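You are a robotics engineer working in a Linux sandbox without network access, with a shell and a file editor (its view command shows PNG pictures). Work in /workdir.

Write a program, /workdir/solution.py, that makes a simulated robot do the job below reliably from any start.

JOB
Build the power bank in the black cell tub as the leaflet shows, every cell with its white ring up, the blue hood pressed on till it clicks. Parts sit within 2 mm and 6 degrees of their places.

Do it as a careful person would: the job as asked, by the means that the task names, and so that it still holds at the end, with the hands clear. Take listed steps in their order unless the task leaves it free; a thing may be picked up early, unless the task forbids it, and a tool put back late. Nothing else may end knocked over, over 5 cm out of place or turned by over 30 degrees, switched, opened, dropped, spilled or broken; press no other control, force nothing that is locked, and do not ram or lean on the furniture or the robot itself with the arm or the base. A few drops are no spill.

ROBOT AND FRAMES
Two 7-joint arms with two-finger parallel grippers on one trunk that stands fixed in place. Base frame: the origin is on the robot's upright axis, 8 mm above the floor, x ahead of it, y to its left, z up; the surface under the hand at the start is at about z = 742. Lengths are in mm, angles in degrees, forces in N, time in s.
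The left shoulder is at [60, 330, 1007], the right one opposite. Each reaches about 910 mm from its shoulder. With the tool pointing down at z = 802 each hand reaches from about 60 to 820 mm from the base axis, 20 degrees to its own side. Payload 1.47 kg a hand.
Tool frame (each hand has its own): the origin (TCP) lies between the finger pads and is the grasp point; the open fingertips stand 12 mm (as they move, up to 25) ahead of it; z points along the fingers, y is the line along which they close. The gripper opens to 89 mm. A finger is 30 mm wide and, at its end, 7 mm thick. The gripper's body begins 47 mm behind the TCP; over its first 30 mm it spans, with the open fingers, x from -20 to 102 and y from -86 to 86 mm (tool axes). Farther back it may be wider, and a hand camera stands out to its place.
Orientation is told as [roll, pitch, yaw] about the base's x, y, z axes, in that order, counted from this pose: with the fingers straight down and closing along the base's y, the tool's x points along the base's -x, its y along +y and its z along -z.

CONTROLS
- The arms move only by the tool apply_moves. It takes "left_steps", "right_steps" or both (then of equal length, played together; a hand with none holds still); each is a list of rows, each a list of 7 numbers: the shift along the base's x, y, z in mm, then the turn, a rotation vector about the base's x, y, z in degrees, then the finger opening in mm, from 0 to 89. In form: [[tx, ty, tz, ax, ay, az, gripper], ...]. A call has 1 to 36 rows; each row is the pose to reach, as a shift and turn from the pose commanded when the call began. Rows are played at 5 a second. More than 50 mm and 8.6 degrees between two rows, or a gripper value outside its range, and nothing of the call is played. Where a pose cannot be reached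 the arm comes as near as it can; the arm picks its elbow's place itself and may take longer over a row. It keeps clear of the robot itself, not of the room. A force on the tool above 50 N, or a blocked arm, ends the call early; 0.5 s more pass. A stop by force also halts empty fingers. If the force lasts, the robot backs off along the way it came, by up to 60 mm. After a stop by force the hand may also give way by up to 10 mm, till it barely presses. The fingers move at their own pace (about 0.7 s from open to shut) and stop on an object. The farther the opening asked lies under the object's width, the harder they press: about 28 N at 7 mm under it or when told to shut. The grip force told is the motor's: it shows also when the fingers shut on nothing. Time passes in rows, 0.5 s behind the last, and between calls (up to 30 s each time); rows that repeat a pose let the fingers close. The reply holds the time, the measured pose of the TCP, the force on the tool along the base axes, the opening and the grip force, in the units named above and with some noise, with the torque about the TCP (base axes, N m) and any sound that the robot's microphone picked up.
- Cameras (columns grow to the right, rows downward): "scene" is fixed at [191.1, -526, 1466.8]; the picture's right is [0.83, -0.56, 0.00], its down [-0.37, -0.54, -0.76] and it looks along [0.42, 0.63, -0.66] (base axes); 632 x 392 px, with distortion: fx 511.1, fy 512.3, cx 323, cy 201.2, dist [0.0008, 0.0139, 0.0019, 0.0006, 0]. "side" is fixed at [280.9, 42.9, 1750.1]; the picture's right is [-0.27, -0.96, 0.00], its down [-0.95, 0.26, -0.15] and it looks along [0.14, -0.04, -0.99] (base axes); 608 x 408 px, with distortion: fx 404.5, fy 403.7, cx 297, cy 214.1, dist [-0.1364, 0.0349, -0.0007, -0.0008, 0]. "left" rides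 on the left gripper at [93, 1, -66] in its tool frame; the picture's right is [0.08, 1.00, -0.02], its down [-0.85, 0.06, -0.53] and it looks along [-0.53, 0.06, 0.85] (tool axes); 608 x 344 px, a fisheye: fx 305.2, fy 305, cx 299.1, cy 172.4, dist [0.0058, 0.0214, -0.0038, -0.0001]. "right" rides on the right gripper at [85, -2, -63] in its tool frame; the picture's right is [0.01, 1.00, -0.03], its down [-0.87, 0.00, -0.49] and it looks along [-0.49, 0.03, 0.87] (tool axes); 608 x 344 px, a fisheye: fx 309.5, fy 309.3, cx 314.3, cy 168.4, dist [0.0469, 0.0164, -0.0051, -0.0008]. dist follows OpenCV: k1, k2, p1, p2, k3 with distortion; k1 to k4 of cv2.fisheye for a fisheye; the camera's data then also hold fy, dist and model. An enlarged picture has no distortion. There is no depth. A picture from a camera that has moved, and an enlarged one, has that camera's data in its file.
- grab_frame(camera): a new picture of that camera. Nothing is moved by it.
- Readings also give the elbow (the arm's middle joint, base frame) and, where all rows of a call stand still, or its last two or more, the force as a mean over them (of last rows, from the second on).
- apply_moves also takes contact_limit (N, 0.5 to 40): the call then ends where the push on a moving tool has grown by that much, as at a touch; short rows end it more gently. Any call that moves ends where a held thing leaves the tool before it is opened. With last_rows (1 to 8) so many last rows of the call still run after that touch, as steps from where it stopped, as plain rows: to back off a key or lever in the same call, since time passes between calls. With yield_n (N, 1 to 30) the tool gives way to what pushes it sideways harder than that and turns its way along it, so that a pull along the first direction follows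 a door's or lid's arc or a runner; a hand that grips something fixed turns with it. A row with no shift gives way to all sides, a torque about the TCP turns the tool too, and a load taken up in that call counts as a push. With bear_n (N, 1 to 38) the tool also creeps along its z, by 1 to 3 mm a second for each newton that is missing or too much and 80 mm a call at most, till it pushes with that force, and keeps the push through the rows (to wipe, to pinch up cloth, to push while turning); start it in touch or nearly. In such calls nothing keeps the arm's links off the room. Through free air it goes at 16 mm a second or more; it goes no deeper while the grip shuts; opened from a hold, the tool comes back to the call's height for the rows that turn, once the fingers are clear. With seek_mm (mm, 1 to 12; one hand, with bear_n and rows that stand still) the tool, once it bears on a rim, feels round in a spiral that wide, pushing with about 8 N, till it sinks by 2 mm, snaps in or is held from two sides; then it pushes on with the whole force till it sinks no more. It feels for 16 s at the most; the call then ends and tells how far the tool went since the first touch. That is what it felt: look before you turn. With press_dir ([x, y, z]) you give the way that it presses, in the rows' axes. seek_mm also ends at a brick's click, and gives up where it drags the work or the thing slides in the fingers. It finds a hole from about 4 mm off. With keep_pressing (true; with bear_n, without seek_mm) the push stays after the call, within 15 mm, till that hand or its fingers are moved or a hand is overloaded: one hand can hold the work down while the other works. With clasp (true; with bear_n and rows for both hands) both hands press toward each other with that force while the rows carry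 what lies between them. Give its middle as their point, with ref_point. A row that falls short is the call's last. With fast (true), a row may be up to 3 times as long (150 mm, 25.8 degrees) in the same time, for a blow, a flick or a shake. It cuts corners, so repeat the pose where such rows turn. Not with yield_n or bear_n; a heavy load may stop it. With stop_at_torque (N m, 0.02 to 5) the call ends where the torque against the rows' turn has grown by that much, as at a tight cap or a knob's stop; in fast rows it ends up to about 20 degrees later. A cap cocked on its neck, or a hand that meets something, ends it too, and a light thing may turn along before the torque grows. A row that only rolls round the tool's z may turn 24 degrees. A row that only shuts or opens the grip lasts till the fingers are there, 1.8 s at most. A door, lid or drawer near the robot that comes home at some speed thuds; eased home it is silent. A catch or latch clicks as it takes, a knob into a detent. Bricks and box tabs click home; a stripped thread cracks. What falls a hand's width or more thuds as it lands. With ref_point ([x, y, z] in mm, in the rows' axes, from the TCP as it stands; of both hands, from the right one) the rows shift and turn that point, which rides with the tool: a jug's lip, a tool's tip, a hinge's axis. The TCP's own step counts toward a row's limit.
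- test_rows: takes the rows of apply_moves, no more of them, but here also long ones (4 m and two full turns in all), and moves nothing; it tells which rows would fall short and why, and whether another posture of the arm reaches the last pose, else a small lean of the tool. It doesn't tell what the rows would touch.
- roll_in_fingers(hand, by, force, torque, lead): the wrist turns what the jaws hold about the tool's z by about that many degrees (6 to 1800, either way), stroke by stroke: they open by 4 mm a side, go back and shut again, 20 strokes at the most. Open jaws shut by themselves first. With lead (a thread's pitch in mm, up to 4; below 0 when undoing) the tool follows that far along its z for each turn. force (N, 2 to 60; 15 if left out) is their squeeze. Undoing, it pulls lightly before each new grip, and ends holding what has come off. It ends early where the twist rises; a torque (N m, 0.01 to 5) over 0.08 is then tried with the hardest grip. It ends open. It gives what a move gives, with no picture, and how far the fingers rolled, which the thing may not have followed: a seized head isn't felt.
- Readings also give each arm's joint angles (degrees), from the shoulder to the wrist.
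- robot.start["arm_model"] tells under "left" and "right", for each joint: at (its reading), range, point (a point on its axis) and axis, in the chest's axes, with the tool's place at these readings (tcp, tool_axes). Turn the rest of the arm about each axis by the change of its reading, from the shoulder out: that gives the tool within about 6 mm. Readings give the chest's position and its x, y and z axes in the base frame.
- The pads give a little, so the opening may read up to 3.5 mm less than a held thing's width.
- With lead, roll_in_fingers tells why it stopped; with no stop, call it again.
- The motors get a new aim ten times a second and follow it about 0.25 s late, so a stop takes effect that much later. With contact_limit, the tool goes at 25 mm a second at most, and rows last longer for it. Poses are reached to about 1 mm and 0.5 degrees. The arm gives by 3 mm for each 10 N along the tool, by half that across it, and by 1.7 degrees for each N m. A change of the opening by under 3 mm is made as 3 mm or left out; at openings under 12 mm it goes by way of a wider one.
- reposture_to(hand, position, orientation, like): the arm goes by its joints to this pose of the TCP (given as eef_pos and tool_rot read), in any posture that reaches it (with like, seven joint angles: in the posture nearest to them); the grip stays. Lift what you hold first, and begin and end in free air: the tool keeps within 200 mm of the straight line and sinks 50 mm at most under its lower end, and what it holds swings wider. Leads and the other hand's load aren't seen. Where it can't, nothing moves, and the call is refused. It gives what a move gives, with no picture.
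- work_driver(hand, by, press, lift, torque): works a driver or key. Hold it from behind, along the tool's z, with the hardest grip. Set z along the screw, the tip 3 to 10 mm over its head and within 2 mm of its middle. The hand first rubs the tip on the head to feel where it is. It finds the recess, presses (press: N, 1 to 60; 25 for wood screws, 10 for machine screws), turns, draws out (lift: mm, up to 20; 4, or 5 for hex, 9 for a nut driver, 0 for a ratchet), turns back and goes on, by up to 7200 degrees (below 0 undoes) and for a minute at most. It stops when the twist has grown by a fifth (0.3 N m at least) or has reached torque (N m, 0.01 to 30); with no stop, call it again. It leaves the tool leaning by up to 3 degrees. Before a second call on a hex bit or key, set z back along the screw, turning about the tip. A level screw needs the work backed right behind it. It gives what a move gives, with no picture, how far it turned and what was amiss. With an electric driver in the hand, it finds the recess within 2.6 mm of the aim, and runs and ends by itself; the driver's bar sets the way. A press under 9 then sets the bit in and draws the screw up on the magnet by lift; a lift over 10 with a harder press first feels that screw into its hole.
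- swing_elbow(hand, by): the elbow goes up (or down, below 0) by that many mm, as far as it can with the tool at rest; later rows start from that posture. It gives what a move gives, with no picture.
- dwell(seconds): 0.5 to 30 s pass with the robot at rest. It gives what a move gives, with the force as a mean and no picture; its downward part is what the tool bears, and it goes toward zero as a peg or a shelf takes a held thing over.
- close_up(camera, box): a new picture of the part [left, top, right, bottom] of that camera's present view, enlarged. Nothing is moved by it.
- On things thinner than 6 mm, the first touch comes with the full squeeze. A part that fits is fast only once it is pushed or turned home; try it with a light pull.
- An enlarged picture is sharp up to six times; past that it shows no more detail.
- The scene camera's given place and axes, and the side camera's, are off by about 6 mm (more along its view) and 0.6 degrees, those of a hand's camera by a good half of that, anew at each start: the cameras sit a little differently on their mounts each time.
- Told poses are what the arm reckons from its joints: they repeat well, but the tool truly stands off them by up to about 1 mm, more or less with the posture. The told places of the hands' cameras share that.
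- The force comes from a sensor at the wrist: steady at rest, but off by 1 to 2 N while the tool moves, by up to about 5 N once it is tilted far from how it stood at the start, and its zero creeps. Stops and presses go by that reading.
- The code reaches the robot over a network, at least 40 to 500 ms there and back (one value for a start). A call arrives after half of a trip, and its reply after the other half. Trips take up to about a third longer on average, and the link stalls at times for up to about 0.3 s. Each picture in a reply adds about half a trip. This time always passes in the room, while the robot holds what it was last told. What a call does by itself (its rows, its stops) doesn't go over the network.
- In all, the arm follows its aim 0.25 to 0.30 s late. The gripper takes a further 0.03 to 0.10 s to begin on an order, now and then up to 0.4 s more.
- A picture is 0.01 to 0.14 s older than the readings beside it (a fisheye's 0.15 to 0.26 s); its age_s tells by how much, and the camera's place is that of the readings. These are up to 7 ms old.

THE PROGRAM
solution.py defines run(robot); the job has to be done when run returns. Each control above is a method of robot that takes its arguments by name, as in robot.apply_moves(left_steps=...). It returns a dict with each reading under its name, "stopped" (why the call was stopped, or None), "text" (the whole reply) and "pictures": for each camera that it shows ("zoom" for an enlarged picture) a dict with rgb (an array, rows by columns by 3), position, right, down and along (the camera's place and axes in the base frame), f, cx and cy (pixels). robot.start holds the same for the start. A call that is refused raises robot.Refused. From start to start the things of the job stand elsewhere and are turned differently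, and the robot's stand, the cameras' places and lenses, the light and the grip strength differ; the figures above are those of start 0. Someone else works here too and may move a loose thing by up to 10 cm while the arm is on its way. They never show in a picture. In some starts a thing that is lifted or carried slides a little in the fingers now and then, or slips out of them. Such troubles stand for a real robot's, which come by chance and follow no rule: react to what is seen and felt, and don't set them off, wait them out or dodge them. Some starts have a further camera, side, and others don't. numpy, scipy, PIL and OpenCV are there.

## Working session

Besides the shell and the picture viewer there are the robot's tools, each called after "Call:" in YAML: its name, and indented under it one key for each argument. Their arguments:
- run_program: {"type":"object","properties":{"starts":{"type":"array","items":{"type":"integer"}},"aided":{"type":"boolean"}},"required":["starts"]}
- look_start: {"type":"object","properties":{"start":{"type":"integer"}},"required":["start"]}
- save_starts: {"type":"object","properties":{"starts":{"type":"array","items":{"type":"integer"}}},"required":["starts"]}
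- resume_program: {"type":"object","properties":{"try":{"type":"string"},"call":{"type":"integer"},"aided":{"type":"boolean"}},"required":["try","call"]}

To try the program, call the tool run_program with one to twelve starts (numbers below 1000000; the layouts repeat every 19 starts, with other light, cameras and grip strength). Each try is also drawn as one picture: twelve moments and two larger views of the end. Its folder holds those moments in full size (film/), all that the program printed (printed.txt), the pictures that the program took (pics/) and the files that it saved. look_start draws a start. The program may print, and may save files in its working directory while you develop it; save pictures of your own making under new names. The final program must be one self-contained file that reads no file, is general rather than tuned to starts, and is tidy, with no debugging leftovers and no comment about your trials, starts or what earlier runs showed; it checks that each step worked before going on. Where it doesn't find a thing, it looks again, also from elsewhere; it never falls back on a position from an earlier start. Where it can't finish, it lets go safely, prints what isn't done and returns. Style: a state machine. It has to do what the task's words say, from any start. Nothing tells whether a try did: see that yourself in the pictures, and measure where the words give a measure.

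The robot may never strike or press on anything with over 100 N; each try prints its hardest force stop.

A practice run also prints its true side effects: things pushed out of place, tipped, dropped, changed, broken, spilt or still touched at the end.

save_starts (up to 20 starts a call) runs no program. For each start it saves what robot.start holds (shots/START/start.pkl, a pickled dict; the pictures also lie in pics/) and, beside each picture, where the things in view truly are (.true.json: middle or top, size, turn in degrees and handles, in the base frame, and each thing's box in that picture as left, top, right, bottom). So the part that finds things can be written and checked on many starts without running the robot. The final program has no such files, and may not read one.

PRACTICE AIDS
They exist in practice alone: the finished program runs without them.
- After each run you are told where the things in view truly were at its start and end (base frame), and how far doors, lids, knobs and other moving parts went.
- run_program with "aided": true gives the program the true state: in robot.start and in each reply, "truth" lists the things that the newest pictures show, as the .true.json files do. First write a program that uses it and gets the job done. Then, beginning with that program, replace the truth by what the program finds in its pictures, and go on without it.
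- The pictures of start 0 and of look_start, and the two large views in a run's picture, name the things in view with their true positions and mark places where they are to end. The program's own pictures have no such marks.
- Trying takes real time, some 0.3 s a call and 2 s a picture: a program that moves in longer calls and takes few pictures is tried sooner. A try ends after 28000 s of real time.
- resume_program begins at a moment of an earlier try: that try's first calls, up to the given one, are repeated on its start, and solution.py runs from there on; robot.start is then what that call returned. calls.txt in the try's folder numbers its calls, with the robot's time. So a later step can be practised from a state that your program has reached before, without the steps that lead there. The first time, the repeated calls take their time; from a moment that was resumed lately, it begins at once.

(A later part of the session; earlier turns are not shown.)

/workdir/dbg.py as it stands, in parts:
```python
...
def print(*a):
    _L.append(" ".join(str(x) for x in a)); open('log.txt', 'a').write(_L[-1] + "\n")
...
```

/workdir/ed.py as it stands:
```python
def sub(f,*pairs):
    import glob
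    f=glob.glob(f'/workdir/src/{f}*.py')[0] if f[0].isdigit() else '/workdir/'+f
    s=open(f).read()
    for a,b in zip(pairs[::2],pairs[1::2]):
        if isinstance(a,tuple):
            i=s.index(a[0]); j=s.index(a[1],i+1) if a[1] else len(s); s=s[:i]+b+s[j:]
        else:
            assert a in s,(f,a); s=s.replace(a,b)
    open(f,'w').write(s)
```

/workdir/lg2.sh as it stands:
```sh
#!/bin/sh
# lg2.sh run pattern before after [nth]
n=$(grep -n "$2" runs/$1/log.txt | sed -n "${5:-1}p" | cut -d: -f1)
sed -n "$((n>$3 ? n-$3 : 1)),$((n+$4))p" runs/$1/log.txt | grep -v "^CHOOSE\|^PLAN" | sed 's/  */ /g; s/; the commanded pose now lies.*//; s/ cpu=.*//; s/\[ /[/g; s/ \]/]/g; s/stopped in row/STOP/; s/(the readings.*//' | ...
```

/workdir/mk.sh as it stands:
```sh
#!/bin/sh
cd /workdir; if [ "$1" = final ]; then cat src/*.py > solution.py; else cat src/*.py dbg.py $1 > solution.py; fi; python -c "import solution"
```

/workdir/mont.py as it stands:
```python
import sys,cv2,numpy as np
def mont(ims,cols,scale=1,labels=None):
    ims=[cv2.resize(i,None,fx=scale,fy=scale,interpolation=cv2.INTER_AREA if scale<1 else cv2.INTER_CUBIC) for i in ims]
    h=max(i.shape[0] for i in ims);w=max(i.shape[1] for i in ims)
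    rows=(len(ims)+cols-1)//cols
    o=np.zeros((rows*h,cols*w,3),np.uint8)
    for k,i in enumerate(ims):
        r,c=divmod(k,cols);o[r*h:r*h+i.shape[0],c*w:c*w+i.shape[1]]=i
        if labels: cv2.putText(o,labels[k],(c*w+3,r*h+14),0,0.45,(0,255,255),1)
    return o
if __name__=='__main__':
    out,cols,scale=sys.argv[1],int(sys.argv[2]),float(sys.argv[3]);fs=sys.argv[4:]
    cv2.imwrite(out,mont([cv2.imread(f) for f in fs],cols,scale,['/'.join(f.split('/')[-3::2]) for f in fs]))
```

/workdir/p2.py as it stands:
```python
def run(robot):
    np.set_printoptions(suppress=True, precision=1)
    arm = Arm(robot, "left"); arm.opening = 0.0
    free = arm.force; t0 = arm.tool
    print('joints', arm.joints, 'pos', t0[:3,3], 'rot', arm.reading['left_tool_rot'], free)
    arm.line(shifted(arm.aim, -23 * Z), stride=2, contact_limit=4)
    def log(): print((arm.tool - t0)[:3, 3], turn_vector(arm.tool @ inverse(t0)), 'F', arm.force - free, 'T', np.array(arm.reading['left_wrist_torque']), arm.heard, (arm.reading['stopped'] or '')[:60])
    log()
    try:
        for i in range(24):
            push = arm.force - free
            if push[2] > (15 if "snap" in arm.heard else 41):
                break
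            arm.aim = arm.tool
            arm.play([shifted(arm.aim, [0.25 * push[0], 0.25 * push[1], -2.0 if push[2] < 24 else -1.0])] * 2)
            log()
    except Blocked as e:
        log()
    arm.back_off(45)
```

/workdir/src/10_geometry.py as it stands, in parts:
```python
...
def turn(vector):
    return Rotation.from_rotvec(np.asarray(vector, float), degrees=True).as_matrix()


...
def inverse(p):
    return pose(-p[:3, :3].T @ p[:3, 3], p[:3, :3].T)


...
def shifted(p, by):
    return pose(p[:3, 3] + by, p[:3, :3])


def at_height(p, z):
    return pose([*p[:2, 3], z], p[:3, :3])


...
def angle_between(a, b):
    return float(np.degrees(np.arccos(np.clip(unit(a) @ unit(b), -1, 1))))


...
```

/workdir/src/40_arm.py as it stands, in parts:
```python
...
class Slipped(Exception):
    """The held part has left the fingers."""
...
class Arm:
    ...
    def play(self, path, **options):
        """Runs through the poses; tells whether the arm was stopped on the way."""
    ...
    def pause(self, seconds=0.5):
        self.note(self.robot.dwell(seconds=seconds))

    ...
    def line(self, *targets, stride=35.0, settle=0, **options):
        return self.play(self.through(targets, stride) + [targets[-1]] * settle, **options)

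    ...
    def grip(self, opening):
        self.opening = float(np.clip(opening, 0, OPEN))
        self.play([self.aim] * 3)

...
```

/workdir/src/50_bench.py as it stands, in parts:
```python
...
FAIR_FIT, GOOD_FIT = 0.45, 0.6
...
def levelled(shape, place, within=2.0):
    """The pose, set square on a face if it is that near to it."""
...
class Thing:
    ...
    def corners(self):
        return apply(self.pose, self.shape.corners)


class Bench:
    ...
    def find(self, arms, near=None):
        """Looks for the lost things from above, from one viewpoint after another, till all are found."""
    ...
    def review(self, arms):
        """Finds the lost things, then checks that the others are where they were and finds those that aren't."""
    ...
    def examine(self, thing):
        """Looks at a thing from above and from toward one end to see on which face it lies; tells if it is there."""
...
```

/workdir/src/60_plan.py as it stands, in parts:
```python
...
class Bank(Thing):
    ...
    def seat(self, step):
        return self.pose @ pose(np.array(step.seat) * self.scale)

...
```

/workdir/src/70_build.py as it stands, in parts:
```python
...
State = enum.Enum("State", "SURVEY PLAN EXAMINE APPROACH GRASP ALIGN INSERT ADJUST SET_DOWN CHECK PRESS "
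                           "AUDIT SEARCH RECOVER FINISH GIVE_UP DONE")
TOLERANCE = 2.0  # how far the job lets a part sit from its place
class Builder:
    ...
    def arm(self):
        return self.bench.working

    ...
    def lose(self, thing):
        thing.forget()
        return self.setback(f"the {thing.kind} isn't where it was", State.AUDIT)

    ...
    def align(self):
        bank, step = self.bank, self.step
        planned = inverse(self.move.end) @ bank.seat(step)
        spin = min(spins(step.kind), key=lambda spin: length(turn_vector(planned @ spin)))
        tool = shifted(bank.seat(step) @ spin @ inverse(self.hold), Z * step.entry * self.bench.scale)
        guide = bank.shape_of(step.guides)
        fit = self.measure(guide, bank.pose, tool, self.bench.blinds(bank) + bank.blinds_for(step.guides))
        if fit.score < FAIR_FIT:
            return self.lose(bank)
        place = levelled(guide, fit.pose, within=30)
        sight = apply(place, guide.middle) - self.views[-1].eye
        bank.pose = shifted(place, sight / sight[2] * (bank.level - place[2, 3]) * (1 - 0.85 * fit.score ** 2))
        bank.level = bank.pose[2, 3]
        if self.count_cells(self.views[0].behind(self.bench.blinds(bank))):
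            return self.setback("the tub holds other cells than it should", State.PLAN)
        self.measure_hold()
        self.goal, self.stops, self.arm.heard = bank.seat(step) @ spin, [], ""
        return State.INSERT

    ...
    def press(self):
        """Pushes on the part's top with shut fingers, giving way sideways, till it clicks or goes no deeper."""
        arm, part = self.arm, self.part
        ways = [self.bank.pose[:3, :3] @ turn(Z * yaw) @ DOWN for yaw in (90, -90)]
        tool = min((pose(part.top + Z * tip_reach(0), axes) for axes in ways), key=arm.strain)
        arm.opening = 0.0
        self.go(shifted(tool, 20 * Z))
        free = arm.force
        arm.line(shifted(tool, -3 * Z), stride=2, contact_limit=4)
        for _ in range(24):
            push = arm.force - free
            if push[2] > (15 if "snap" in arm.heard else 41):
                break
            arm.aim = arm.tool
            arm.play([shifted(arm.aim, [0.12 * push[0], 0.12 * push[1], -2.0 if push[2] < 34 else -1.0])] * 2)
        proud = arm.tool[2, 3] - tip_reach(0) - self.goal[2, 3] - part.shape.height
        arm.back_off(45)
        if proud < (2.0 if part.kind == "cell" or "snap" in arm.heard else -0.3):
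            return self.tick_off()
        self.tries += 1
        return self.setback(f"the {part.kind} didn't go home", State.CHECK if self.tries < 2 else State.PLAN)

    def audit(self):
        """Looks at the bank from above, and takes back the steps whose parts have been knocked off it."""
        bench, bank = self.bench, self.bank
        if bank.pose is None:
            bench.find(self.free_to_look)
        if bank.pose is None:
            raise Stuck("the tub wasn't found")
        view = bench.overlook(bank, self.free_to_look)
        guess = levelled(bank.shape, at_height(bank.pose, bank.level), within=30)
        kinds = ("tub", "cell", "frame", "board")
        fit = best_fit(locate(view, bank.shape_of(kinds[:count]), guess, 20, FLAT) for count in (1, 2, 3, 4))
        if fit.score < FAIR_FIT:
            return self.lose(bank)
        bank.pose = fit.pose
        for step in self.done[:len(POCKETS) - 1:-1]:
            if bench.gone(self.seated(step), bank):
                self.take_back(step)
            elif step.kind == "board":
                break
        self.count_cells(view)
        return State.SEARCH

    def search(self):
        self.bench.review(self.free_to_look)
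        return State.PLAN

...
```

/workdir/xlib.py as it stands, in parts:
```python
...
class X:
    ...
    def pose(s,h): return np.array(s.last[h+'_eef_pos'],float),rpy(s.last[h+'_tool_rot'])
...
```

```bash
cd /workdir && python - <<'EOF'
from ed import sub
sub('70',
'"AUDIT SEARCH RECOVER', '"AUDIT UNCOVER SEARCH RECOVER',
('        free = arm.force\n', '        proud = arm.tool'),
'''        free = arm.force
        with contextlib.suppress(Blocked):  # the jolt of the click can end a move early
            arm.line(shifted(tool, -3 * Z), stride=2, contact_limit=4)
            for _ in range(28):
                push = arm.force - free
                if push[2] > (15 if "snap" in arm.heard else 41):
                    break
                arm.aim = arm.tool
                arm.play([shifted(arm.aim, [0.25 * push[0], 0.25 * push[1], -2.0 if push[2] < 24 else -1.0])] * 2)
''',
'''        if fit.score < FAIR_FIT:
            return self.lose(bank)
        bank.pose = fit.pose
''',
'''        bank.examined = fit.score > FAIR_FIT
        if not bank.examined:
            return State.UNCOVER if self.part.kind == "hood" and not self.part.held else self.lose(bank)
        bank.pose = fit.pose
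''',
'''    def search(self):
''',
'''    def uncover(self):
        """Looks whether the hood hides the bank: it is pressed home if it sits on it, else taken off."""
        bench, bank, hood = self.bench, self.bank, self.part
        bench.review(bench.ready)
        if hood.pose is None or not bench.examine(hood) or hood.corners[:, 2].min() < bench.table + 6:
            return self.lose(bank)
        place = hood.pose @ inverse(bank.seat(self.step)) @ bank.pose
        if angle_between(place[:3, 2], Z) > 6 or place[2, 3] > bank.level + self.step.slack:
            return State.PLAN
        bank.pose = at_height(levelled(bank.shape, place, within=6), bank.level)
        self.goal = bank.seat(self.step)
        return State.PRESS

    def search(self):
''',
'''        bank, step = self.bank, self.step
        planned = inverse''',
'''        bank, step = self.bank, self.step
        if not bank.examined:
            return State.AUDIT
        planned = inverse''')
EOF
sed -n '/^def fit_pose/,/^def search/p' src/30*.py | head -80; ls *.py
```

```text
def fit_pose(views, shape, guess, spread, reaches=(2.0, 1.0, 0.5), axes=np.eye(3), start=None):
    """Moves a shape till its edges lie on those of the pictures.

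    spread tells how far the guess may be off: three shifts and three turns, in the given axes.
    The shape's size, the glare round its edges and by how much two views miss each other are fitted too.
    The score is the share of the expected edges that were found.
    """
    place = (guess if start is None else start).copy()
    prior = np.r_[1 / np.asarray(spread, float), 2.0, 2.0, 1.2, 2.0]
    extras, fit = np.zeros(4), NO_FIT
    for reach in (*reaches, reaches[-1]):
        middle = apply(place, shape.middle)
        rows, gaps, weights, units, hidden = [], [], [], [], 0
        for view, other in zip(views, views[::-1]):
            apart = unit(np.cross(middle - view.eye, middle - other.eye))
            edges = visible_edges(view, shape, shifted(place, apart * extras[3]))
            hidden += edges.hidden
            if len(edges.points) < 8:
                continue
            per_mm = view.pixels_per_mm(middle)
            gap, clear = match_edges(view, edges, max(2.5, reach * per_mm))
            moved = np.stack([view.project(edges.points + 0.1 * axis) - edges.pixels for axis in (X, Y, Z)], 1)
            shift = 10 * (moved * edges.normals[:, None]).sum(2)
            lighter = np.isin(edges.hues, ("bright", "white")) * 1.0 - np.isin(edges.hues, ("dark", "black"))
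            coloured = np.isin(edges.hues, ("green", "blue", "orange"))
            lever = edges.points - middle
            rows.append(np.c_[shift @ axes, np.radians(np.cross(lever, shift)) @ axes, lighter, coloured,
                              (lever * shift).sum(1) / 100, shift @ apart])
            gaps.append(gap)
            weights.append(clear)
            units.append(np.full(len(gap), max(per_mm, 4.0)))
        if not rows:
            return NO_FIT
        rows, gaps, weights, units = map(np.concatenate, (rows, gaps, weights, units))
        gaps = gaps - rows[:, 6:9] @ extras[:3]
        state = np.r_[(middle - apply(guess, shape.middle)) @ axes, turn_vector(place @ inverse(guess)) @ axes, extras]
        change, trust = np.zeros(10), 40 * len(views) / len(gaps) / (0.25 + (0.04 * units) ** 2)
        for tolerance in np.geomspace(reach, max(reach / 5, 0.12), 6):
            w = trust * weights / (1 + ((gaps - rows @ change) / (tolerance * units)) ** 2) ** 2
            change = np.linalg.solve(rows.T @ (rows * w[:, None]) + np.diag(prior ** 2),
                                     rows.T @ (gaps * w) - state * prior ** 2)
        spin = turn(axes @ change[3:6])
        place = pose(middle + axes @ change[:3] + spin @ (place[:3, 3] - middle), spin @ place[:3, :3])
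        extras += change[6:]
        found = (weights > 0.2) & (np.abs(gaps - rows @ change) < 0.35 * units)
        fit = Fit(place, float(found.mean()), len(gaps), hidden / (hidden + len(gaps)))
    return fit


def search(view, shape, guesses, radius, keep=3):
a.py
b.py
cal1.py
dbg.py
dims.py
dims2.py
dims3.py
ed.py
ev_survey.py
margins.py
mont.py
off.py
ortho.py
p2.py
peek.py
presstest.py
rs.py
sl.py
solution.py
summ.py
t_btn.py
t_cal.py
t_cal2.py
t_cmp.py
t_drop.py
t_face.py
t_holes.py
t_holes2.py
t_leaf.py
t_move.py
t_only_survey.py
t_pairs.py
t_plan.py
t_prop.py
t_q.py
t_reach.py
t_stray.py
t_survey.py
t_under.py
xlib.py
zs.py
```

```bash
cd /workdir && python - <<'EOF'
from ed import sub
sub('70',
'''        bank.examined = fit.score > FAIR_FIT
        if not bank.examined:
            return State.UNCOVER if self.part.kind == "hood" and not self.part.held else self.lose(bank)
        bank.pose = fit.pose
''',
'''        if fit.score < FAIR_FIT:
            return self.lose(bank)
        bank.pose, bank.examined = fit.pose, True
''',
'''        bench, bank = self.bench, self.bank
        if bank.pose is None:
            bench.find''',
'''        bench, bank = self.bench, self.bank
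        if len(self.remaining) == 1 and self.part in bench.lost:
            return State.UNCOVER
        if bank.pose is None:
            bench.find''',
('    def uncover(self):', '    def search(self):'),
'''    def uncover(self):
        """Finds the lost hood, which may hide the bank: there it is pressed home if it sits right, else taken off."""
        bench, bank, hood = self.bench, self.bank, self.part
        bench.find(bench.ready)
        if hood.pose is None:
            return State.PLAN
        if not bench.examine(hood):
            return self.lose(hood)
        if hood.corners[:, 2].min() < bench.table + 6:
            return State.AUDIT
        beneath = hood.pose @ pose(-bench.scale * np.array(self.step.seat))
        if angle_between(beneath[:3, 2], Z) > 6 or beneath[2, 3] > bank.level + self.step.slack:
            bank.examined = False
            return State.PLAN
        bank.pose = at_height(levelled(bank.shape, beneath, within=6), bank.level)
        self.goal = bank.seat(self.step)
        return State.PRESS

''')
EOF
cat t_drop.py t_move.py
```

```text
def setup(b, rng):
    for n in rng.choice([4, 6, 7, 8, 9, 10], 3, replace=False):
        r = rng.random()
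        DROPS[int(n)] = (0, 0, rng.uniform(0, 70)) if r < 0.45 else (rng.uniform(0.1, 1.0), 0, 0) if r < 0.8 else (0.5, rng.choice([-45, 30, 45]), 0)
    print('drops', DROPS)

MOVES = {}
def setup(b, rng):
    for n in (rng.choice([0, 1, 3]), rng.choice([5, 6, 7]), rng.choice([8, 9, 10])):
        MOVES[int(n)] = (turn(Z * rng.uniform(0, 360)) @ X * rng.uniform(25, 100), rng.uniform(-25, 25))
    print('moves', MOVES)
_al = Builder.align
def _al2(self):
    n = STEPS.index(self.step)
    if n in MOVES:
        d, a = MOVES.pop(n); print('MOVED bank from', self.bank.pose[:3, 3], heading(self.bank.pose[:3, 0]), d, a)
        self.bank.pose = pose(self.bank.pose[:3, 3] + d, turn(Z * a) @ self.bank.pose[:3, :3])
    return _al(self)
Builder.align = _al2
```

```bash
cd /workdir && cat > t_hood.py <<'EOF'

TEST = {}
def setup(b, rng):
    TEST.update(mode=int(rng.choice([0, 1, 1, 2])), rng=rng); print('mode', TEST['mode'])
_ins = Builder.insert
def _ins2(self):
    if self.step.kind != 'hood' or 'mode' not in TEST: return _ins(self)
    mode, rng, a = TEST.pop('mode'), TEST['rng'], self.arm
    seated = self.goal @ inverse(self.hold)
    if mode == 2:
        r = _ins(self)
        if r is State.CHECK:
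            d, ang = turn(Z * rng.uniform(0, 360)) @ X * rng.uniform(25, 90), rng.uniform(-25, 25)
            a.line(shifted(a.aim, 40 * Z))
            new = pose(self.bank.pose[:3, 3] + d, turn(Z * ang) @ self.bank.pose[:3, :3]); T = new @ inverse(self.bank.pose)
            self.bank.pose, self.goal, self.part.pose = new, T @ self.goal, T @ self.part.pose
            print('Setback: TEST moved', d.round(), round(ang))
        else: TEST['mode'] = 2
        return r
    a.line(at_height(seated, a.aim[2, 3]), stride=5)
    if mode == 0:
        h = rng.uniform(25, 55); a.line(shifted(seated, Z * h), stride=2, contact_limit=4)
    else:
        h = [*rng.normal(0, 5, 2), rng.uniform(76, 85)]; a.line(shifted(seated, h), stride=4, settle=2)
    a.holding, a.load = False, []; a.grip(a.width + 14); a.pause(1.5); print('Setback: TEST drop', np.round(h)); raise Slipped()
Builder.insert = _ins2
EOF
./mk.sh t_hood.py
```

```text
(no output)
```

Call:
run_program:
  starts: [146,142,143,144,145,147,148,150,152,153]
  aided: true

```text
start 146: the program ran to its end; ended at 719 s after 479 calls; force stops 0; side effects: none; picture: runs/049_start146/film.png
truly, at the start (base frame, mm): black cell tub middle [375.0, 46.0, 774.0], turned 134.0 degrees; green round cell middle [458.0, 243.0, 796.0], turned -86.0 degrees; green round cell middle [455.0, 199.0, 796.0], turned 27.0 degrees; green round cell middle [503.0, 240.0, 796.0], turned 13.0 degrees; green round cell middle [499.0, 195.0, 796.0], turned 128.0 degrees; green round cell middle [548.0, 237.0, 796.0], turned 178.0 degrees; green round cell middle [544.0, 192.0, 796.0], turned 167.0 degrees; white contact frame middle [323.0, -160.0, 770.0], turned 122.0 degrees; power board middle [374.0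, -110.0, 779.0], turned 73.0 degrees; charge gauge middle [398.0, -64.0, 777.0], turned -56.0 degrees; orange push button middle [426.0, -105.0, 779.0], turned -8.0 degrees; blue hood middle [287.0, 155.0, 782.0], turned 71.0 degrees; grey board rest middle [361.0, -117.0, 767.0], turned -56.0 degrees; grey cell rack middle [501.0, 218.0, 769.0], turned -94.0 degrees; leaflet middle [747.0, 74.0, 900.0], turned -97.0 degrees
truly, at the end (base frame, mm): black cell tub middle [376.0, 48.0, 774.0], turned 133.0 degrees; green round cell middle [356.0, 56.0, 793.0], turned -34.0 degrees; green round cell middle [382.0, 28.0, 793.0], turned -14.0 degrees; green round cell middle [383.0, 55.0, 793.0], turned 56.0 degrees; green round cell middle [369.0, 42.0, 793.0], turned 165.0 degrees; green round cell middle [370.0, 69.0, 793.0], turned -147.0 degrees; green round cell middle [396.0, 41.0, 793.0], turned -59.0 degrees; white contact frame middle [376.0, 48.0, 823.0], turned -47.0 degrees; power board middle [376.0, 49.0, 831.0], turned 132.0 degrees; charge gauge middle [388.0, 47.0, 831.0], turned -48.0 degrees; orange push button middle [370.0, 64.0, 833.0], turned -87.0 degrees; blue hood middle [376.0, 48.0, 802.0], turned 133.0 degrees
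Setback: TEST moved [-31. -37.   0.] 24
Setback: the hood isn't where it was
The power bank is built.

start 142: the program ran to its end; ended at 736 s after 481 calls; force stops 0; side effects: none; picture: runs/049_start142/film.png
truly, at the start (base frame, mm): black cell tub middle [333.0, -244.0, 768.0], turned -135.0 degrees; green round cell middle [522.0, 32.0, 791.0], turned 163.0 degrees; green round cell middle [535.0, -11.0, 791.0], turned 63.0 degrees; green round cell middle [565.0, 46.0, 791.0], turned 173.0 degrees; green round cell middle [579.0, 3.0, 791.0], turned -139.0 degrees; green round cell middle [608.0, 60.0, 791.0], turned 18.0 degrees; green round cell middle [622.0, 17.0, 791.0], turned 172.0 degrees; white contact frame middle [452.0, -236.0, 765.0], turned -90.0 degrees; power board middle [504.0, -261.0, 774.0], turned -100.0 degrees; charge gauge middle [556.0, -247.0, 772.0], turned -100.0 degrees; orange push button middle [548.0, -295.0, 774.0], turned 47.0 degrees; blue hood middle [514.0, -101.0, 777.0], turned -139.0 degrees; grey board rest middle [499.0, -260.0, 761.0], turned -100.0 degrees; leaflet middle [784.0, -122.0, 884.0], turned -94.0 degrees; grey cell rack middle [572.0, 24.0, 764.0], turned -72.0 degrees
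truly, at the end (base frame, mm): black cell tub middle [334.0, -243.0, 768.0], turned -134.0 degrees; green round cell middle [327.0, -236.0, 788.0], turned 127.0 degrees; green round cell middle [313.0, -251.0, 788.0], turned 57.0 degrees; green round cell middle [327.0, -264.0, 788.0], turned 124.0 degrees; green round cell middle [340.0, -223.0, 788.0], turned -145.0 degrees; green round cell middle [354.0, -236.0, 788.0], turned 8.0 degrees; green round cell middle [341.0, -250.0, 788.0], turned -166.0 degrees; white contact frame middle [334.0, -243.0, 818.0], turned -134.0 degrees; power board middle [334.0, -243.0, 826.0], turned 45.0 degrees; charge gauge middle [333.0, -255.0, 826.0], turned -135.0 degrees; orange push button middle [349.0, -237.0, 828.0], turned 180.0 degrees; blue hood middle [334.0, -243.0, 797.0], turned 46.0 degrees
Setback: the hood lies another way round
Setback: TEST drop 25.0
Setback: the hood slipped out of the fingers
The power bank is built.

start 143: the program ran to its end; ended at 1097 s after 582 calls; force stops 0; side effects: none; picture: runs/049_start143/film.png
truly, at the start (base frame, mm): black cell tub middle [317.0, -236.0, 763.0], turned -29.0 degrees; green round cell middle [429.0, 87.0, 786.0], turned -90.0 degrees; green round cell middle [441.0, 42.0, 786.0], turned 76.0 degrees; green round cell middle [474.0, 98.0, 786.0], turned -56.0 degrees; green round cell middle [485.0, 54.0, 786.0], turned 171.0 degrees; green round cell middle [518.0, 110.0, 786.0], turned 122.0 degrees; green round cell middle [530.0, 66.0, 786.0], turned -154.0 degrees; white contact frame middle [307.0, -110.0, 760.0], turned 93.0 degrees; power board middle [372.0, -79.0, 768.0], turned 108.0 degrees; charge gauge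 middle [418.0, -40.0, 766.0], turned -72.0 degrees; orange push button middle [432.0, -86.0, 769.0], turned -46.0 degrees; blue hood middle [329.0, 91.0, 772.0], turned -36.0 degrees; grey cell rack middle [480.0, 76.0, 759.0], turned -75.0 degrees; leaflet middle [698.0, -9.0, 873.0], turned -93.0 degrees; grey board rest middle [366.0, -81.0, 756.0], turned -72.0 degrees
truly, at the end (base frame, mm): black cell tub middle [316.0, -236.0, 763.0], turned -29.0 degrees; green round cell middle [294.0, -235.0, 783.0], turned -28.0 degrees; green round cell middle [329.0, -254.0, 783.0], turned 73.0 degrees; green round cell middle [321.0, -227.0, 783.0], turned 5.0 degrees; green round cell middle [311.0, -244.0, 783.0], turned 161.0 degrees; green round cell middle [304.0, -218.0, 783.0], turned -63.0 degrees; green round cell middle [338.0, -237.0, 783.0], turned -40.0 degrees; white contact frame middle [316.0, -236.0, 814.0], turned -28.0 degrees; power board middle [316.0, -236.0, 822.0], turned 151.0 degrees; charge gauge middle [329.0, -234.0, 822.0], turned 151.0 degrees; orange push button middle [306.0, -223.0, 824.0], turned -107.0 degrees; blue hood middle [316.0, -236.0, 792.0], turned 151.0 degrees
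Setback: the cell slipped out of the fingers
Setback: TEST drop 31.0
Setback: the hood slipped out of the fingers
The power bank is built.

start 144: the program ran to its end; ended at 874 s after 598 calls; force stops 0; side effects: none; picture: runs/049_start144/film.png
truly, at the start (base frame, mm): black cell tub middle [555.0, -168.0, 773.0], turned 167.0 degrees; green round cell middle [340.0, 142.0, 795.0], turned 2.0 degrees; green round cell middle [331.0, 98.0, 795.0], turned 40.0 degrees; green round cell middle [367.0, 115.0, 795.0], turned -39.0 degrees; green round cell middle [375.0, 88.0, 795.0], turned -37.0 degrees; green round cell middle [428.0, 123.0, 795.0], turned -171.0 degrees; green round cell middle [419.0, 78.0, 795.0], turned -75.0 degrees; white contact frame middle [386.0, -41.0, 769.0], turned 54.0 degrees; power board middle [448.0, -51.0, 776.0], turned -113.0 degrees; charge gauge middle [505.0, -47.0, 775.0], turned -113.0 degrees; orange push button middle [484.0, -96.0, 777.0], turned 119.0 degrees; blue hood middle [618.0, -38.0, 781.0], turned 179.0 degrees; grey cell rack middle [379.0, 110.0, 768.0], turned -102.0 degrees; grey board rest middle [442.0, -49.0, 765.0], turned -113.0 degrees; corroded keypad board middle [756.0, -614.0, 773.0], turned -59.0 degrees; grey parts rest middle [704.0, -646.0, 765.0], turned -59.0 degrees
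truly, at the end (base frame, mm): black cell tub middle [556.0, -171.0, 772.0], turned 167.0 degrees; green round cell middle [540.0, -157.0, 792.0], turned 20.0 degrees; green round cell middle [559.0, -162.0, 792.0], turned 19.0 degrees; green round cell middle [577.0, -166.0, 792.0], turned 46.0 degrees; green round cell middle [554.0, -180.0, 792.0], turned -49.0 degrees; green round cell middle [535.0, -176.0, 792.0], turned -122.0 degrees; green round cell middle [573.0, -185.0, 792.0], turned -62.0 degrees; white contact frame middle [556.0, -171.0, 822.0], turned 167.0 degrees; power board middle [556.0, -171.0, 830.0], turned 167.0 degrees; charge gauge middle [568.0, -165.0, 830.0], turned -13.0 degrees; orange push button middle [543.0, -161.0, 832.0], turned -13.0 degrees; blue hood middle [556.0, -171.0, 801.0], turned 167.0 degrees
Setback: the cell slipped out of the fingers
Setback: TEST moved [-71. -44.   0.] -21
Setback: the hood isn't where it was
The power bank is built.

start 145: the program ran to its end; ended at 959 s after 624 calls; force stops 0; side effects: none; picture: runs/049_start145/film.png
truly, at the start (base frame, mm): black cell tub middle [533.0, 137.0, 757.0], turned -150.0 degrees; green round cell middle [359.0, 47.0, 779.0], turned 25.0 degrees; green round cell middle [380.0, 8.0, 779.0], turned -9.0 degrees; green round cell middle [398.0, 68.0, 779.0], turned 168.0 degrees; green round cell middle [419.0, 29.0, 779.0], turned 108.0 degrees; green round cell middle [436.0, 90.0, 779.0], turned 32.0 degrees; green round cell middle [458.0, 51.0, 779.0], turned -44.0 degrees; white contact frame middle [357.0, -101.0, 754.0], turned 74.0 degrees; power board middle [415.0, -127.0, 763.0], turned -113.0 degrees; charge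 gauge middle [469.0, -124.0, 761.0], turned -113.0 degrees; orange push button middle [450.0, -169.0, 763.0], turned -102.0 degrees; blue hood middle [663.0, 176.0, 766.0], turned 41.0 degrees; grey board rest middle [409.0, -125.0, 750.0], turned -113.0 degrees; grey cell rack middle [408.0, 49.0, 753.0], turned -61.0 degrees; leaflet middle [843.0, 17.0, 876.0], turned -94.0 degrees
truly, at the end (base frame, mm): black cell tub middle [537.0, 137.0, 757.0], turned -151.0 degrees; green round cell middle [541.0, 128.0, 776.0], turned 14.0 degrees; green round cell middle [559.0, 138.0, 776.0], turned -4.0 degrees; green round cell middle [549.0, 155.0, 776.0], turned 126.0 degrees; green round cell middle [525.0, 120.0, 776.0], turned 16.0 degrees; green round cell middle [516.0, 136.0, 776.0], turned -5.0 degrees; green round cell middle [532.0, 146.0, 776.0], turned -140.0 degrees; white contact frame middle [537.0, 137.0, 806.0], turned 29.0 degrees; power board middle [537.0, 137.0, 814.0], turned 29.0 degrees; charge gauge middle [533.0, 126.0, 814.0], turned -152.0 degrees; orange push button middle [554.0, 139.0, 816.0], turned -102.0 degrees; blue hood middle [537.0, 137.0, 785.0], turned 29.0 degrees
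Setback: TEST drop [-5. -2. 78.]
Setback: the hood slipped out of the fingers
The power bank is built.

start 147: the program ran to its end; ended at 797 s after 502 calls; force stops 0; side effects: none; picture: runs/049_start147/film.png
truly, at the start (base frame, mm): black cell tub middle [484.0, -5.0, 774.0], turned 17.0 degrees; green round cell middle [346.0, 128.0, 797.0], turned -152.0 degrees; green round cell middle [342.0, 81.0, 797.0], turned 153.0 degrees; green round cell middle [392.0, 125.0, 797.0], turned -157.0 degrees; green round cell middle [389.0, 78.0, 797.0], turned 119.0 degrees; green round cell middle [439.0, 121.0, 797.0], turned 161.0 degrees; green round cell middle [415.0, 60.0, 797.0], turned 1.0 degrees; white contact frame middle [411.0, -246.0, 770.0], turned -59.0 degrees; power board middle [458.0, -208.0, 778.0], turned 128.0 degrees; charge gauge middle [481.0, -155.0, 776.0], turned -43.0 degrees; orange push button middle [518.0, -190.0, 778.0], turned 15.0 degrees; blue hood middle [325.0, -39.0, 783.0], turned -18.0 degrees; grey board rest middle [459.0, -214.0, 766.0], turned -43.0 degrees; grey cell rack middle [391.0, 101.0, 769.0], turned -94.0 degrees; leaflet middle [739.0, -139.0, 889.0], turned -81.0 degrees
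truly, at the end (base frame, mm): black cell tub middle [484.0, -7.0, 774.0], turned 16.0 degrees; green round cell middle [507.0, -11.0, 794.0], turned 73.0 degrees; green round cell middle [487.0, -17.0, 794.0], turned -20.0 degrees; green round cell middle [468.0, -23.0, 794.0], turned 130.0 degrees; green round cell middle [482.0, 3.0, 794.0], turned -34.0 degrees; green round cell middle [501.0, 8.0, 794.0], turned 91.0 degrees; green round cell middle [463.0, -3.0, 794.0], turned -40.0 degrees; white contact frame middle [485.0, -7.0, 825.0], turned 16.0 degrees; power board middle [485.0, -7.0, 833.0], turned 16.0 degrees; charge gauge middle [478.0, -18.0, 833.0], turned 17.0 degrees; orange push button middle [502.0, -9.0, 835.0], turned 99.0 degrees; blue hood middle [484.0, -7.0, 803.0], turned 16.0 degrees
Setback: TEST drop [-4.  3. 80.]
Setback: the hood slipped out of the fingers
The power bank is built.

start 148: the program ran to its end; ended at 1042 s after 571 calls; force stops 0; side effects: none; picture: runs/049_start148/film.png
truly, at the start (base frame, mm): black cell tub middle [402.0, 38.0, 773.0], turned 87.0 degrees; green round cell middle [493.0, 114.0, 796.0], turned 78.0 degrees; green round cell middle [493.0, 67.0, 796.0], turned 146.0 degrees; green round cell middle [540.0, 114.0, 796.0], turned 115.0 degrees; green round cell middle [539.0, 67.0, 796.0], turned 25.0 degrees; green round cell middle [586.0, 113.0, 796.0], turned 121.0 degrees; green round cell middle [586.0, 67.0, 796.0], turned -85.0 degrees; white contact frame middle [504.0, -75.0, 770.0], turned 109.0 degrees; power board middle [567.0, -70.0, 778.0], turned 110.0 degrees; charge gauge middle [606.0, -28.0, 776.0], turned -70.0 degrees; orange push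 button middle [625.0, -78.0, 779.0], turned -12.0 degrees; blue hood middle [505.0, -228.0, 782.0], turned -109.0 degrees; grey cell rack middle [540.0, 90.0, 769.0], turned -90.0 degrees; grey board rest middle [561.0, -72.0, 766.0], turned -70.0 degrees
truly, at the end (base frame, mm): black cell tub middle [403.0, 38.0, 773.0], turned 89.0 degrees; green round cell middle [393.0, 38.0, 793.0], turned 77.0 degrees; green round cell middle [393.0, 19.0, 793.0], turned 145.0 degrees; green round cell middle [412.0, 18.0, 793.0], turned 123.0 degrees; green round cell middle [393.0, 58.0, 793.0], turned 28.0 degrees; green round cell middle [413.0, 58.0, 793.0], turned -171.0 degrees; green round cell middle [413.0, 38.0, 793.0], turned -168.0 degrees; white contact frame middle [403.0, 38.0, 824.0], turned 89.0 degrees; power board middle [404.0, 38.0, 833.0], turned 89.0 degrees; charge gauge middle [412.0, 28.0, 833.0], turned -91.0 degrees; orange push button middle [411.0, 54.0, 835.0], turned 140.0 degrees; blue hood middle [403.0, 38.0, 803.0], turned 89.0 degrees
Setback: the cell slipped out of the fingers
Setback: TEST moved [-11.  55.   0.] 0
Setback: the hood isn't where it was
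The power bank is built.

start 150: the program ran to its end; ended at 1083 s after 699 calls; force stops 0; side effects: none; picture: runs/049_start150/film.png
truly, at the start (base frame, mm): black cell tub middle [577.0, -113.0, 765.0], turned 23.0 degrees; green round cell middle [489.0, 100.0, 787.0], turned -52.0 degrees; green round cell middle [487.0, 54.0, 787.0], turned 102.0 degrees; green round cell middle [536.0, 98.0, 787.0], turned -140.0 degrees; green round cell middle [534.0, 52.0, 787.0], turned -180.0 degrees; green round cell middle [582.0, 96.0, 787.0], turned -146.0 degrees; green round cell middle [580.0, 50.0, 787.0], turned 68.0 degrees; white contact frame middle [365.0, -149.0, 761.0], turned -79.0 degrees; power board middle [432.0, -137.0, 769.0], turned -80.0 degrees; charge gauge middle [479.0, -103.0, 767.0], turned -80.0 degrees; orange push button middle [488.0, -156.0, 770.0], turned 68.0 degrees; blue hood middle [659.0, 10.0, 774.0], turned -24.0 degrees; grey board rest middle [427.0, -138.0, 757.0], turned -80.0 degrees; grey cell rack middle [535.0, 75.0, 760.0], turned -92.0 degrees
truly, at the end (base frame, mm): black cell tub middle [579.0, -113.0, 765.0], turned 22.0 degrees; green round cell middle [601.0, -115.0, 784.0], turned -176.0 degrees; green round cell middle [594.0, -97.0, 784.0], turned -55.0 degrees; green round cell middle [583.0, -122.0, 784.0], turned 140.0 degrees; green round cell middle [575.0, -104.0, 784.0], turned 111.0 degrees; green round cell middle [564.0, -130.0, 784.0], turned 145.0 degrees; green round cell middle [557.0, -111.0, 784.0], turned 5.0 degrees; white contact frame middle [579.0, -113.0, 815.0], turned -158.0 degrees; power board middle [579.0, -113.0, 824.0], turned 22.0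 degrees; charge gauge middle [573.0, -125.0, 823.0], turned -158.0 degrees; orange push button middle [595.0, -114.0, 826.0], turned -177.0 degrees; blue hood middle [579.0, -113.0, 794.0], turned 22.0 degrees
Setback: the hood isn't where it was
Setback: the hood lies another way round
Setback: TEST drop [-6.  3. 81.]
Setback: the hood slipped out of the fingers
Setback: the fingers met something on their way to the hood
Setback: the fingers met something on their way to the hood
The power bank is built.

start 152: the program ran to its end; ended at 832 s after 681 calls; force stops 0; side effects: none; picture: runs/049_start152/film.png
truly, at the start (base frame, mm): black cell tub middle [608.0, 87.0, 757.0], turned 49.0 degrees; green round cell middle [342.0, 144.0, 781.0], turned -13.0 degrees; green round cell middle [341.0, 95.0, 781.0], turned -177.0 degrees; green round cell middle [391.0, 143.0, 781.0], turned 111.0 degrees; green round cell middle [390.0, 94.0, 781.0], turned 145.0 degrees; green round cell middle [439.0, 142.0, 781.0], turned -88.0 degrees; green round cell middle [439.0, 93.0, 781.0], turned 118.0 degrees; white contact frame middle [344.0, -8.0, 753.0], turned 93.0 degrees; power board middle [416.0, -35.0, 761.0], turned -97.0 degrees; charge gauge middle [471.0, -18.0, 759.0], turned -97.0 degrees; orange push button middle [465.0, -67.0, 762.0], turned 152.0 degrees; blue hood middle [572.0, -183.0, 767.0], turned 43.0 degrees; grey board rest middle [410.0, -34.0, 749.0], turned -97.0 degrees; grey cell rack middle [390.0, 119.0, 752.0], turned -91.0 degrees; leaflet middle [800.0, -49.0, 885.0], turned -97.0 degrees
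truly, at the end (base frame, mm): black cell tub middle [609.0, 88.0, 757.0], turned 48.0 degrees; green round cell middle [630.0, 96.0, 778.0], turned -32.0 degrees; green round cell middle [616.0, 81.0, 778.0], turned -123.0 degrees; green round cell middle [603.0, 66.0, 778.0], turned 69.0 degrees; green round cell middle [615.0, 110.0, 778.0], turned 104.0 degrees; green round cell middle [601.0, 95.0, 778.0], turned -129.0 degrees; green round cell middle [587.0, 79.0, 778.0], turned 80.0 degrees; white contact frame middle [609.0, 88.0, 811.0], turned 48.0 degrees; power board middle [609.0, 89.0, 820.0], turned 48.0 degrees; charge gauge middle [608.0, 75.0, 819.0], turned -133.0 degrees; blue hood middle [531.0, 54.0, 777.0], turned 152.0 degrees
Setback: TEST drop [-6.  4. 83.]
Setback: the hood slipped out of the fingers
Setback: the button wasn't found
Setback: the button wasn't found
Not done: button, hood - the button wasn't found

start 153: the program ran to its end; ended at 781 s after 497 calls; force stops 0; side effects: none; picture: runs/049_start153/film.png
truly, at the start (base frame, mm): black cell tub middle [416.0, -33.0, 758.0], turned 63.0 degrees; green round cell middle [380.0, 147.0, 781.0], turned 29.0 degrees; green round cell middle [383.0, 99.0, 781.0], turned 118.0 degrees; green round cell middle [427.0, 150.0, 781.0], turned -97.0 degrees; green round cell middle [430.0, 103.0, 781.0], turned 174.0 degrees; green round cell middle [474.0, 153.0, 781.0], turned 91.0 degrees; green round cell middle [477.0, 106.0, 781.0], turned -61.0 degrees; white contact frame middle [462.0, -110.0, 753.0], turned 70.0 degrees; power board middle [510.0, -149.0, 762.0], turned -115.0 degrees; charge gauge middle [565.0, -147.0, 760.0], turned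 -115.0 degrees; orange push button middle [542.0, -195.0, 762.0], turned -115.0 degrees; blue hood middle [662.0, 3.0, 767.0], turned -149.0 degrees; grey cell rack middle [428.0, 126.0, 753.0], turned -86.0 degrees; grey board rest middle [505.0, -147.0, 749.0], turned -115.0 degrees
truly, at the end (base frame, mm): black cell tub middle [417.0, -32.0, 758.0], turned 63.0 degrees; green round cell middle [426.0, -36.0, 778.0], turned 27.0 degrees; green round cell middle [408.0, -27.0, 778.0], turned -171.0 degrees; green round cell middle [417.0, -55.0, 778.0], turned -131.0 degrees; green round cell middle [399.0, -45.0, 778.0], turned 142.0 degrees; green round cell middle [435.0, -19.0, 778.0], turned 97.0 degrees; green round cell middle [417.0, -10.0, 778.0], turned 8.0 degrees; white contact frame middle [417.0, -32.0, 810.0], turned 63.0 degrees; power board middle [417.0, -31.0, 818.0], turned 63.0 degrees; charge gauge middle [420.0, -44.0, 818.0], turned -117.0 degrees; orange push button middle [431.0, -21.0, 820.0], turned 4.0 degrees; blue hood middle [417.0, -32.0, 788.0], turned 63.0 degrees
Setback: TEST drop 42.0
Setback: the hood slipped out of the fingers
The power bank is built.
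```

```bash
cd /workdir; W=150 ./lg2.sh 049_start152 'TEST drop' 1 75; grep -h "snap" runs/049*/log.txt | cut -c1-90
```

```text
 hold [0.2 0.4 0.1] [0.2 0.2 0.1] tilt 0 true-est [0.1 -0.3 -1.4] tilt 0
Setback: TEST drop [-6. 4. 83.]
Setback: the hood slipped out of the fingers
RECOVER hood left t=657
AUDIT hood left t=659
 done [0, 1, 2, 3, 4, 5, 6, 7, 8, 9] lost ['hood']
UNCOVER hood left t=659
 v113 rec hood[516. 62.] 0.85 216
 v114 exa 0.84 417
 v115 exa 0.84 417
 hyp 0.84 417 [532. 54. 778.] [-0.9 0.45 -0.]
 hyp 0.84 417 [532. 54. 778.] [-0.89 0.45 -0.]
 hyp 0.83 417 [532. 54. 778.] [-0.89 0.45 -0.]
 hyp 0.83 417 [532. 54. 778.] [-0.89 0.45 -0.]
AUDIT hood left t=676
 v116 gone 0.34 111 [-0.54 -2.17 25.25] [-0.03 0.03 2.73]
 done [0, 1, 2, 3, 4, 5, 6, 7, 8] lost ['button']
SEARCH hood left t=683
 v117 rec button[654. 149.] 0.00 0
 v118 rec button[654. 149.] 0.00 0
 v119 rec button[654. 149.] 1.00 11
 v120 recL button[654. 149.] 0.00 0
 v121 rec button[648. 154.] 0.00 0
 v122 rec button[648. 154.] 0.00 0
 v123 rec button[648. 154.] 0.90 10
 v124 recL button[648. 154.] 0.00 0
 v125 rec button[652. 94.] 0.00 0
 v126 rec button[652. 94.] 0.00 0
 v127 rec button[652. 94.] 1.00 16
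 v128 recL button[652. 94.] 0.00 0
 v129 rec button[693. 120.] 0.00 0
 v130 rec button[693. 120.] 0.00 0
 v131 rec button[693. 120.] 0.00 0
 v132 recL button[693. 120.] 0.00 0
 v133 rec button[196. -388.] 0.50 62
 v134 rec button[196. -388.] 0.50 60
 v135 rec button[196. -388.] 0.40 70
 v136 recL button[196. -388.] 0.53 62
 v137 rec button[692. 123.] 0.00 0
 v138 rec button[692. 123.] 0.00 0
 v139 rec button[692. 123.] 0.76 21
 v140 recL button[692. 123.] 0.00 0
 v141 rec button[678. 165.] 1.00 10
 v142 rec button[678. 165.] 1.00 10
 v143 rec button[678. 165.] 1.00 17
 v144 recL button[678. 165.] 1.00 11
 done [0, 1, 2, 3, 4, 5, 6, 7, 8] lost ['button']
Setback: the button wasn't found
AUDIT button left t=756
 done [0, 1, 2, 3, 4, 5, 6, 7, 8] lost ['button']
SEARCH button left t=761
 v145 rec button[654. 150.] 0.00 0
 v146 rec button[654. 150.] 0.00 0
 v147 rec button[654. 150.] 0.92 13
 v148 recL button[654. 150.] 0.00 0
 v149 rec button[653. 95.] 0.00 0
 v150 rec button[653. 95.] 0.00 0
 v151 rec button[653. 95.] 0.59 46
 v152 recL button[653. 95.] 0.00 0
 v153 rec button[693. 120.] 0.00 0
 v154 rec button[693. 120.] 0.00 0
 v155 rec button[693. 120.] 0.00 0
 v156 recL button[693. 120.] 0.00 0
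 v157 rec button[197. -388.] 0.55 62
 v158 rec button[197. -388.] 0.50 60
 v159 rec button[197. -388.] 0.45 65
 v160 recL button[197. -388.] 0.55 62
 v161 rec button[693. 124.] 0.00 0
 v162 rec button[693. 124.] 0.00 0
 v163 rec button[693. 124.] 0.95 20
 v164 recL button[693. 124.] 0.00 0
 v165 rec button[678. 165.] 1.00 11
 v166 rec button[678. 165.] 1.00 11
 v167 rec button[678. 165.] 1.00 17
 v168 recL button[678. 165.] 1.00 11
 done [0, 1, 2, 3, 4, 5, 6, 7, 8] lost ['button']
     mv [ 1.35  0.05 -0.62] F [-3.4 -1.9 24.2] w 0.0 heard: snap
     mv [-0.86 -0.86 -1.08] F [-1.7 -0.9 16.9] w 0.0 heard: snap
     mv [-1.19 -0.35 -1.63] F [-2.8  0.  21.1] w 0.0 heard: snap
     mv [-1.62 -0.78 -4.19] F [-1.9  1.8 17.1] w 0.0 heard: snap
     mv [-1.7  -0.23 -1.32] F [-2.   1.  24.8] w 0.0 heard: snap
     mv [ 0.88 -1.16 -1.99] F [-1.7  1.1 22.3] w 0.0 heard: snap
     mv [ 1.53 -0.62 -1.36] F [-1.3 -2.3 22.4] w 0.0 heard: snap
     mv [ 1.5   0.19 -1.38] F [-2.  -0.9 24.3] w 0.0 heard: snap
     mv [ 1.29 -0.02 -2.27] F [-2.5 -2.5 17.8] w 0.0 heard: snap
```

View /workdir/runs/049_start152/film.png

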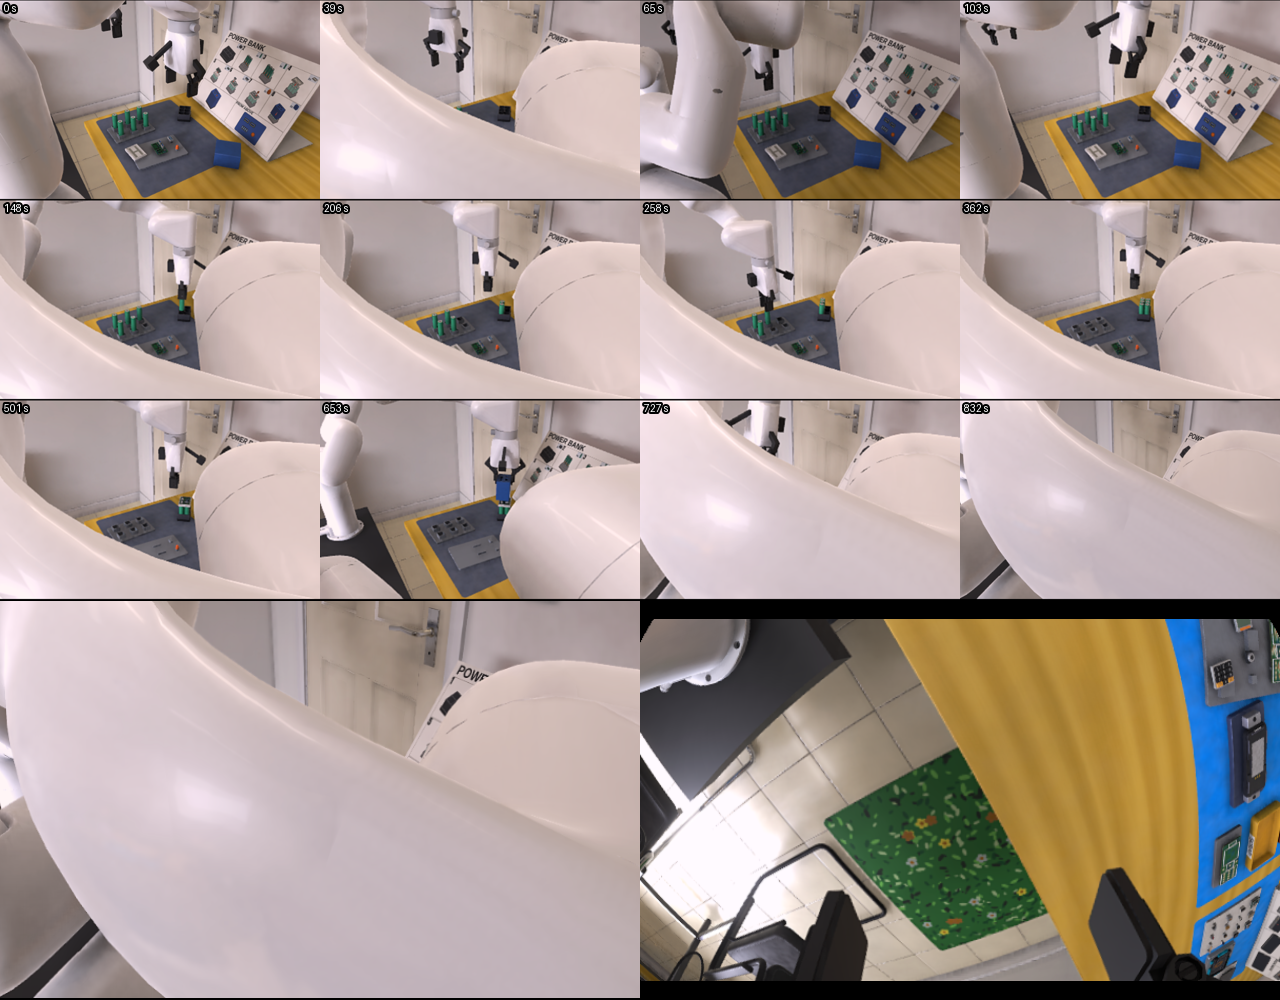

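```bash
cd /workdir && python mont.py m.png 2 1.0 runs/049_start152/v116.jpg runs/049_start152/v119.jpg; grep -B3 -A1 "RESULT button" runs/049_start152/log.txt | cut -c1-140; grep -h "gone" runs/0[34]*/log.txt | wc -l; grep -n "def search" -A40 src/30*.py
```

```text
   v99 stray 0.74 521 [-0.4   0.3  -1.57] [ 0.04 -0.   -0.03]
   v100 tray 0.74 521 [-0.4   0.3  -1.57] [ 0.04 -0.   -0.03]
  STRAY 0.40
RESULT button [-1.02 -0.65 -0.15] [ 0. -0. -0.]
PLAN button left t=543 cpu=48 [13. 22.  9.]
77
206:def search(view, shape, guesses, radius, keep=3):
207-    """Slides each guess over the picture, up to radius away on its level; gives the best few poses."""
208-    grain = float(np.clip(shape.size / 45, 0.6, 1.6))
209-    per_mm = view.pixels_per_mm(guesses[0][:3, 3])
210-    shrink = min(1.0, 1.5 / (grain * per_mm))
211-    small = cv2.resize(view.rgb, None, fx=shrink, fy=shrink, interpolation=cv2.INTER_AREA)
212-    span = int(np.ceil(radius * per_mm * shrink))
213-    windows, results = {}, []
214-    for guess in guesses:
215-        edges = visible_edges(view, shape, guess, 24)
216-        if len(edges.points) < 12:
217-            continue
218-        total = 0
219-        for hue in set(edges.hues):
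220-            if hue not in windows:
221-                value = np.pad(hue_value(hue, cv2.GaussianBlur(small, (0, 0), 0.6)), span + 4, mode="edge")
222-                windows[hue] = np.lib.stride_tricks.sliding_window_view(value, (2 * span + 1,) * 2)
223-            at, out = (edges.pixels[edges.hues == hue] + 0.5) * shrink + 3.5, edges.normals[edges.hues == hue]
224-            inner, outer = np.rint(at - 1.3 * out).astype(int), np.rint(at + 1.1 * out).astype(int)
225-            step = windows[hue][inner[:, 1], inner[:, 0]] - windows[hue][outer[:, 1], outer[:, 0]]
226-            total = total + np.clip(step, -0.5, 1).sum(0)
227-        row, column = np.unravel_index(total.argmax(), total.shape)
228-        middle = apply(guess, shape.middle)
229-        pixel = view.project(middle) + np.array([column - span, row - span]) / shrink
230-        place = shifted(guess, view.on_level(pixel, middle[2])[0] - middle)
231-        results.append((total.max() / (len(edges.points) + 10), place))
232-    return [place for _, place in sorted(results, key=lambda result: -result[0])[:keep]]
233-
234-
235-class Plan:
236-    """A picture redrawn as a map of one level of the work area."""
237-    LOW, HIGH, GRAIN = np.array([160.0, -480.0]), np.array([960.0, 420.0]), 1.2
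238-
239-    def __init__(self, view, level, hidden=(), walls=()):
240-        reach = view.on_level(np.mgrid[0:1:3j, 0:1:3j].reshape(2, -1).T * view.extent, level)[:, :2]
241-        low, high = np.clip(reach.min(0), self.LOW, self.HIGH - 20), np.clip(reach.max(0), self.LOW + 20, self.HIGH)
242-        x, y = np.meshgrid(*(np.arange(a, b, self.GRAIN) for a, b in zip(low, high)), indexing="ij")
243-        self.points = np.dstack([x, y, np.full(x.shape, level)])
244-        pixels = view.project(self.points)
245-        mask = np.ones(view.rgb.shape[:2], np.uint8)
246-        for corners in [*hidden, *(apply(where, prism.corners) for prism, where in view.blinds)]:
```

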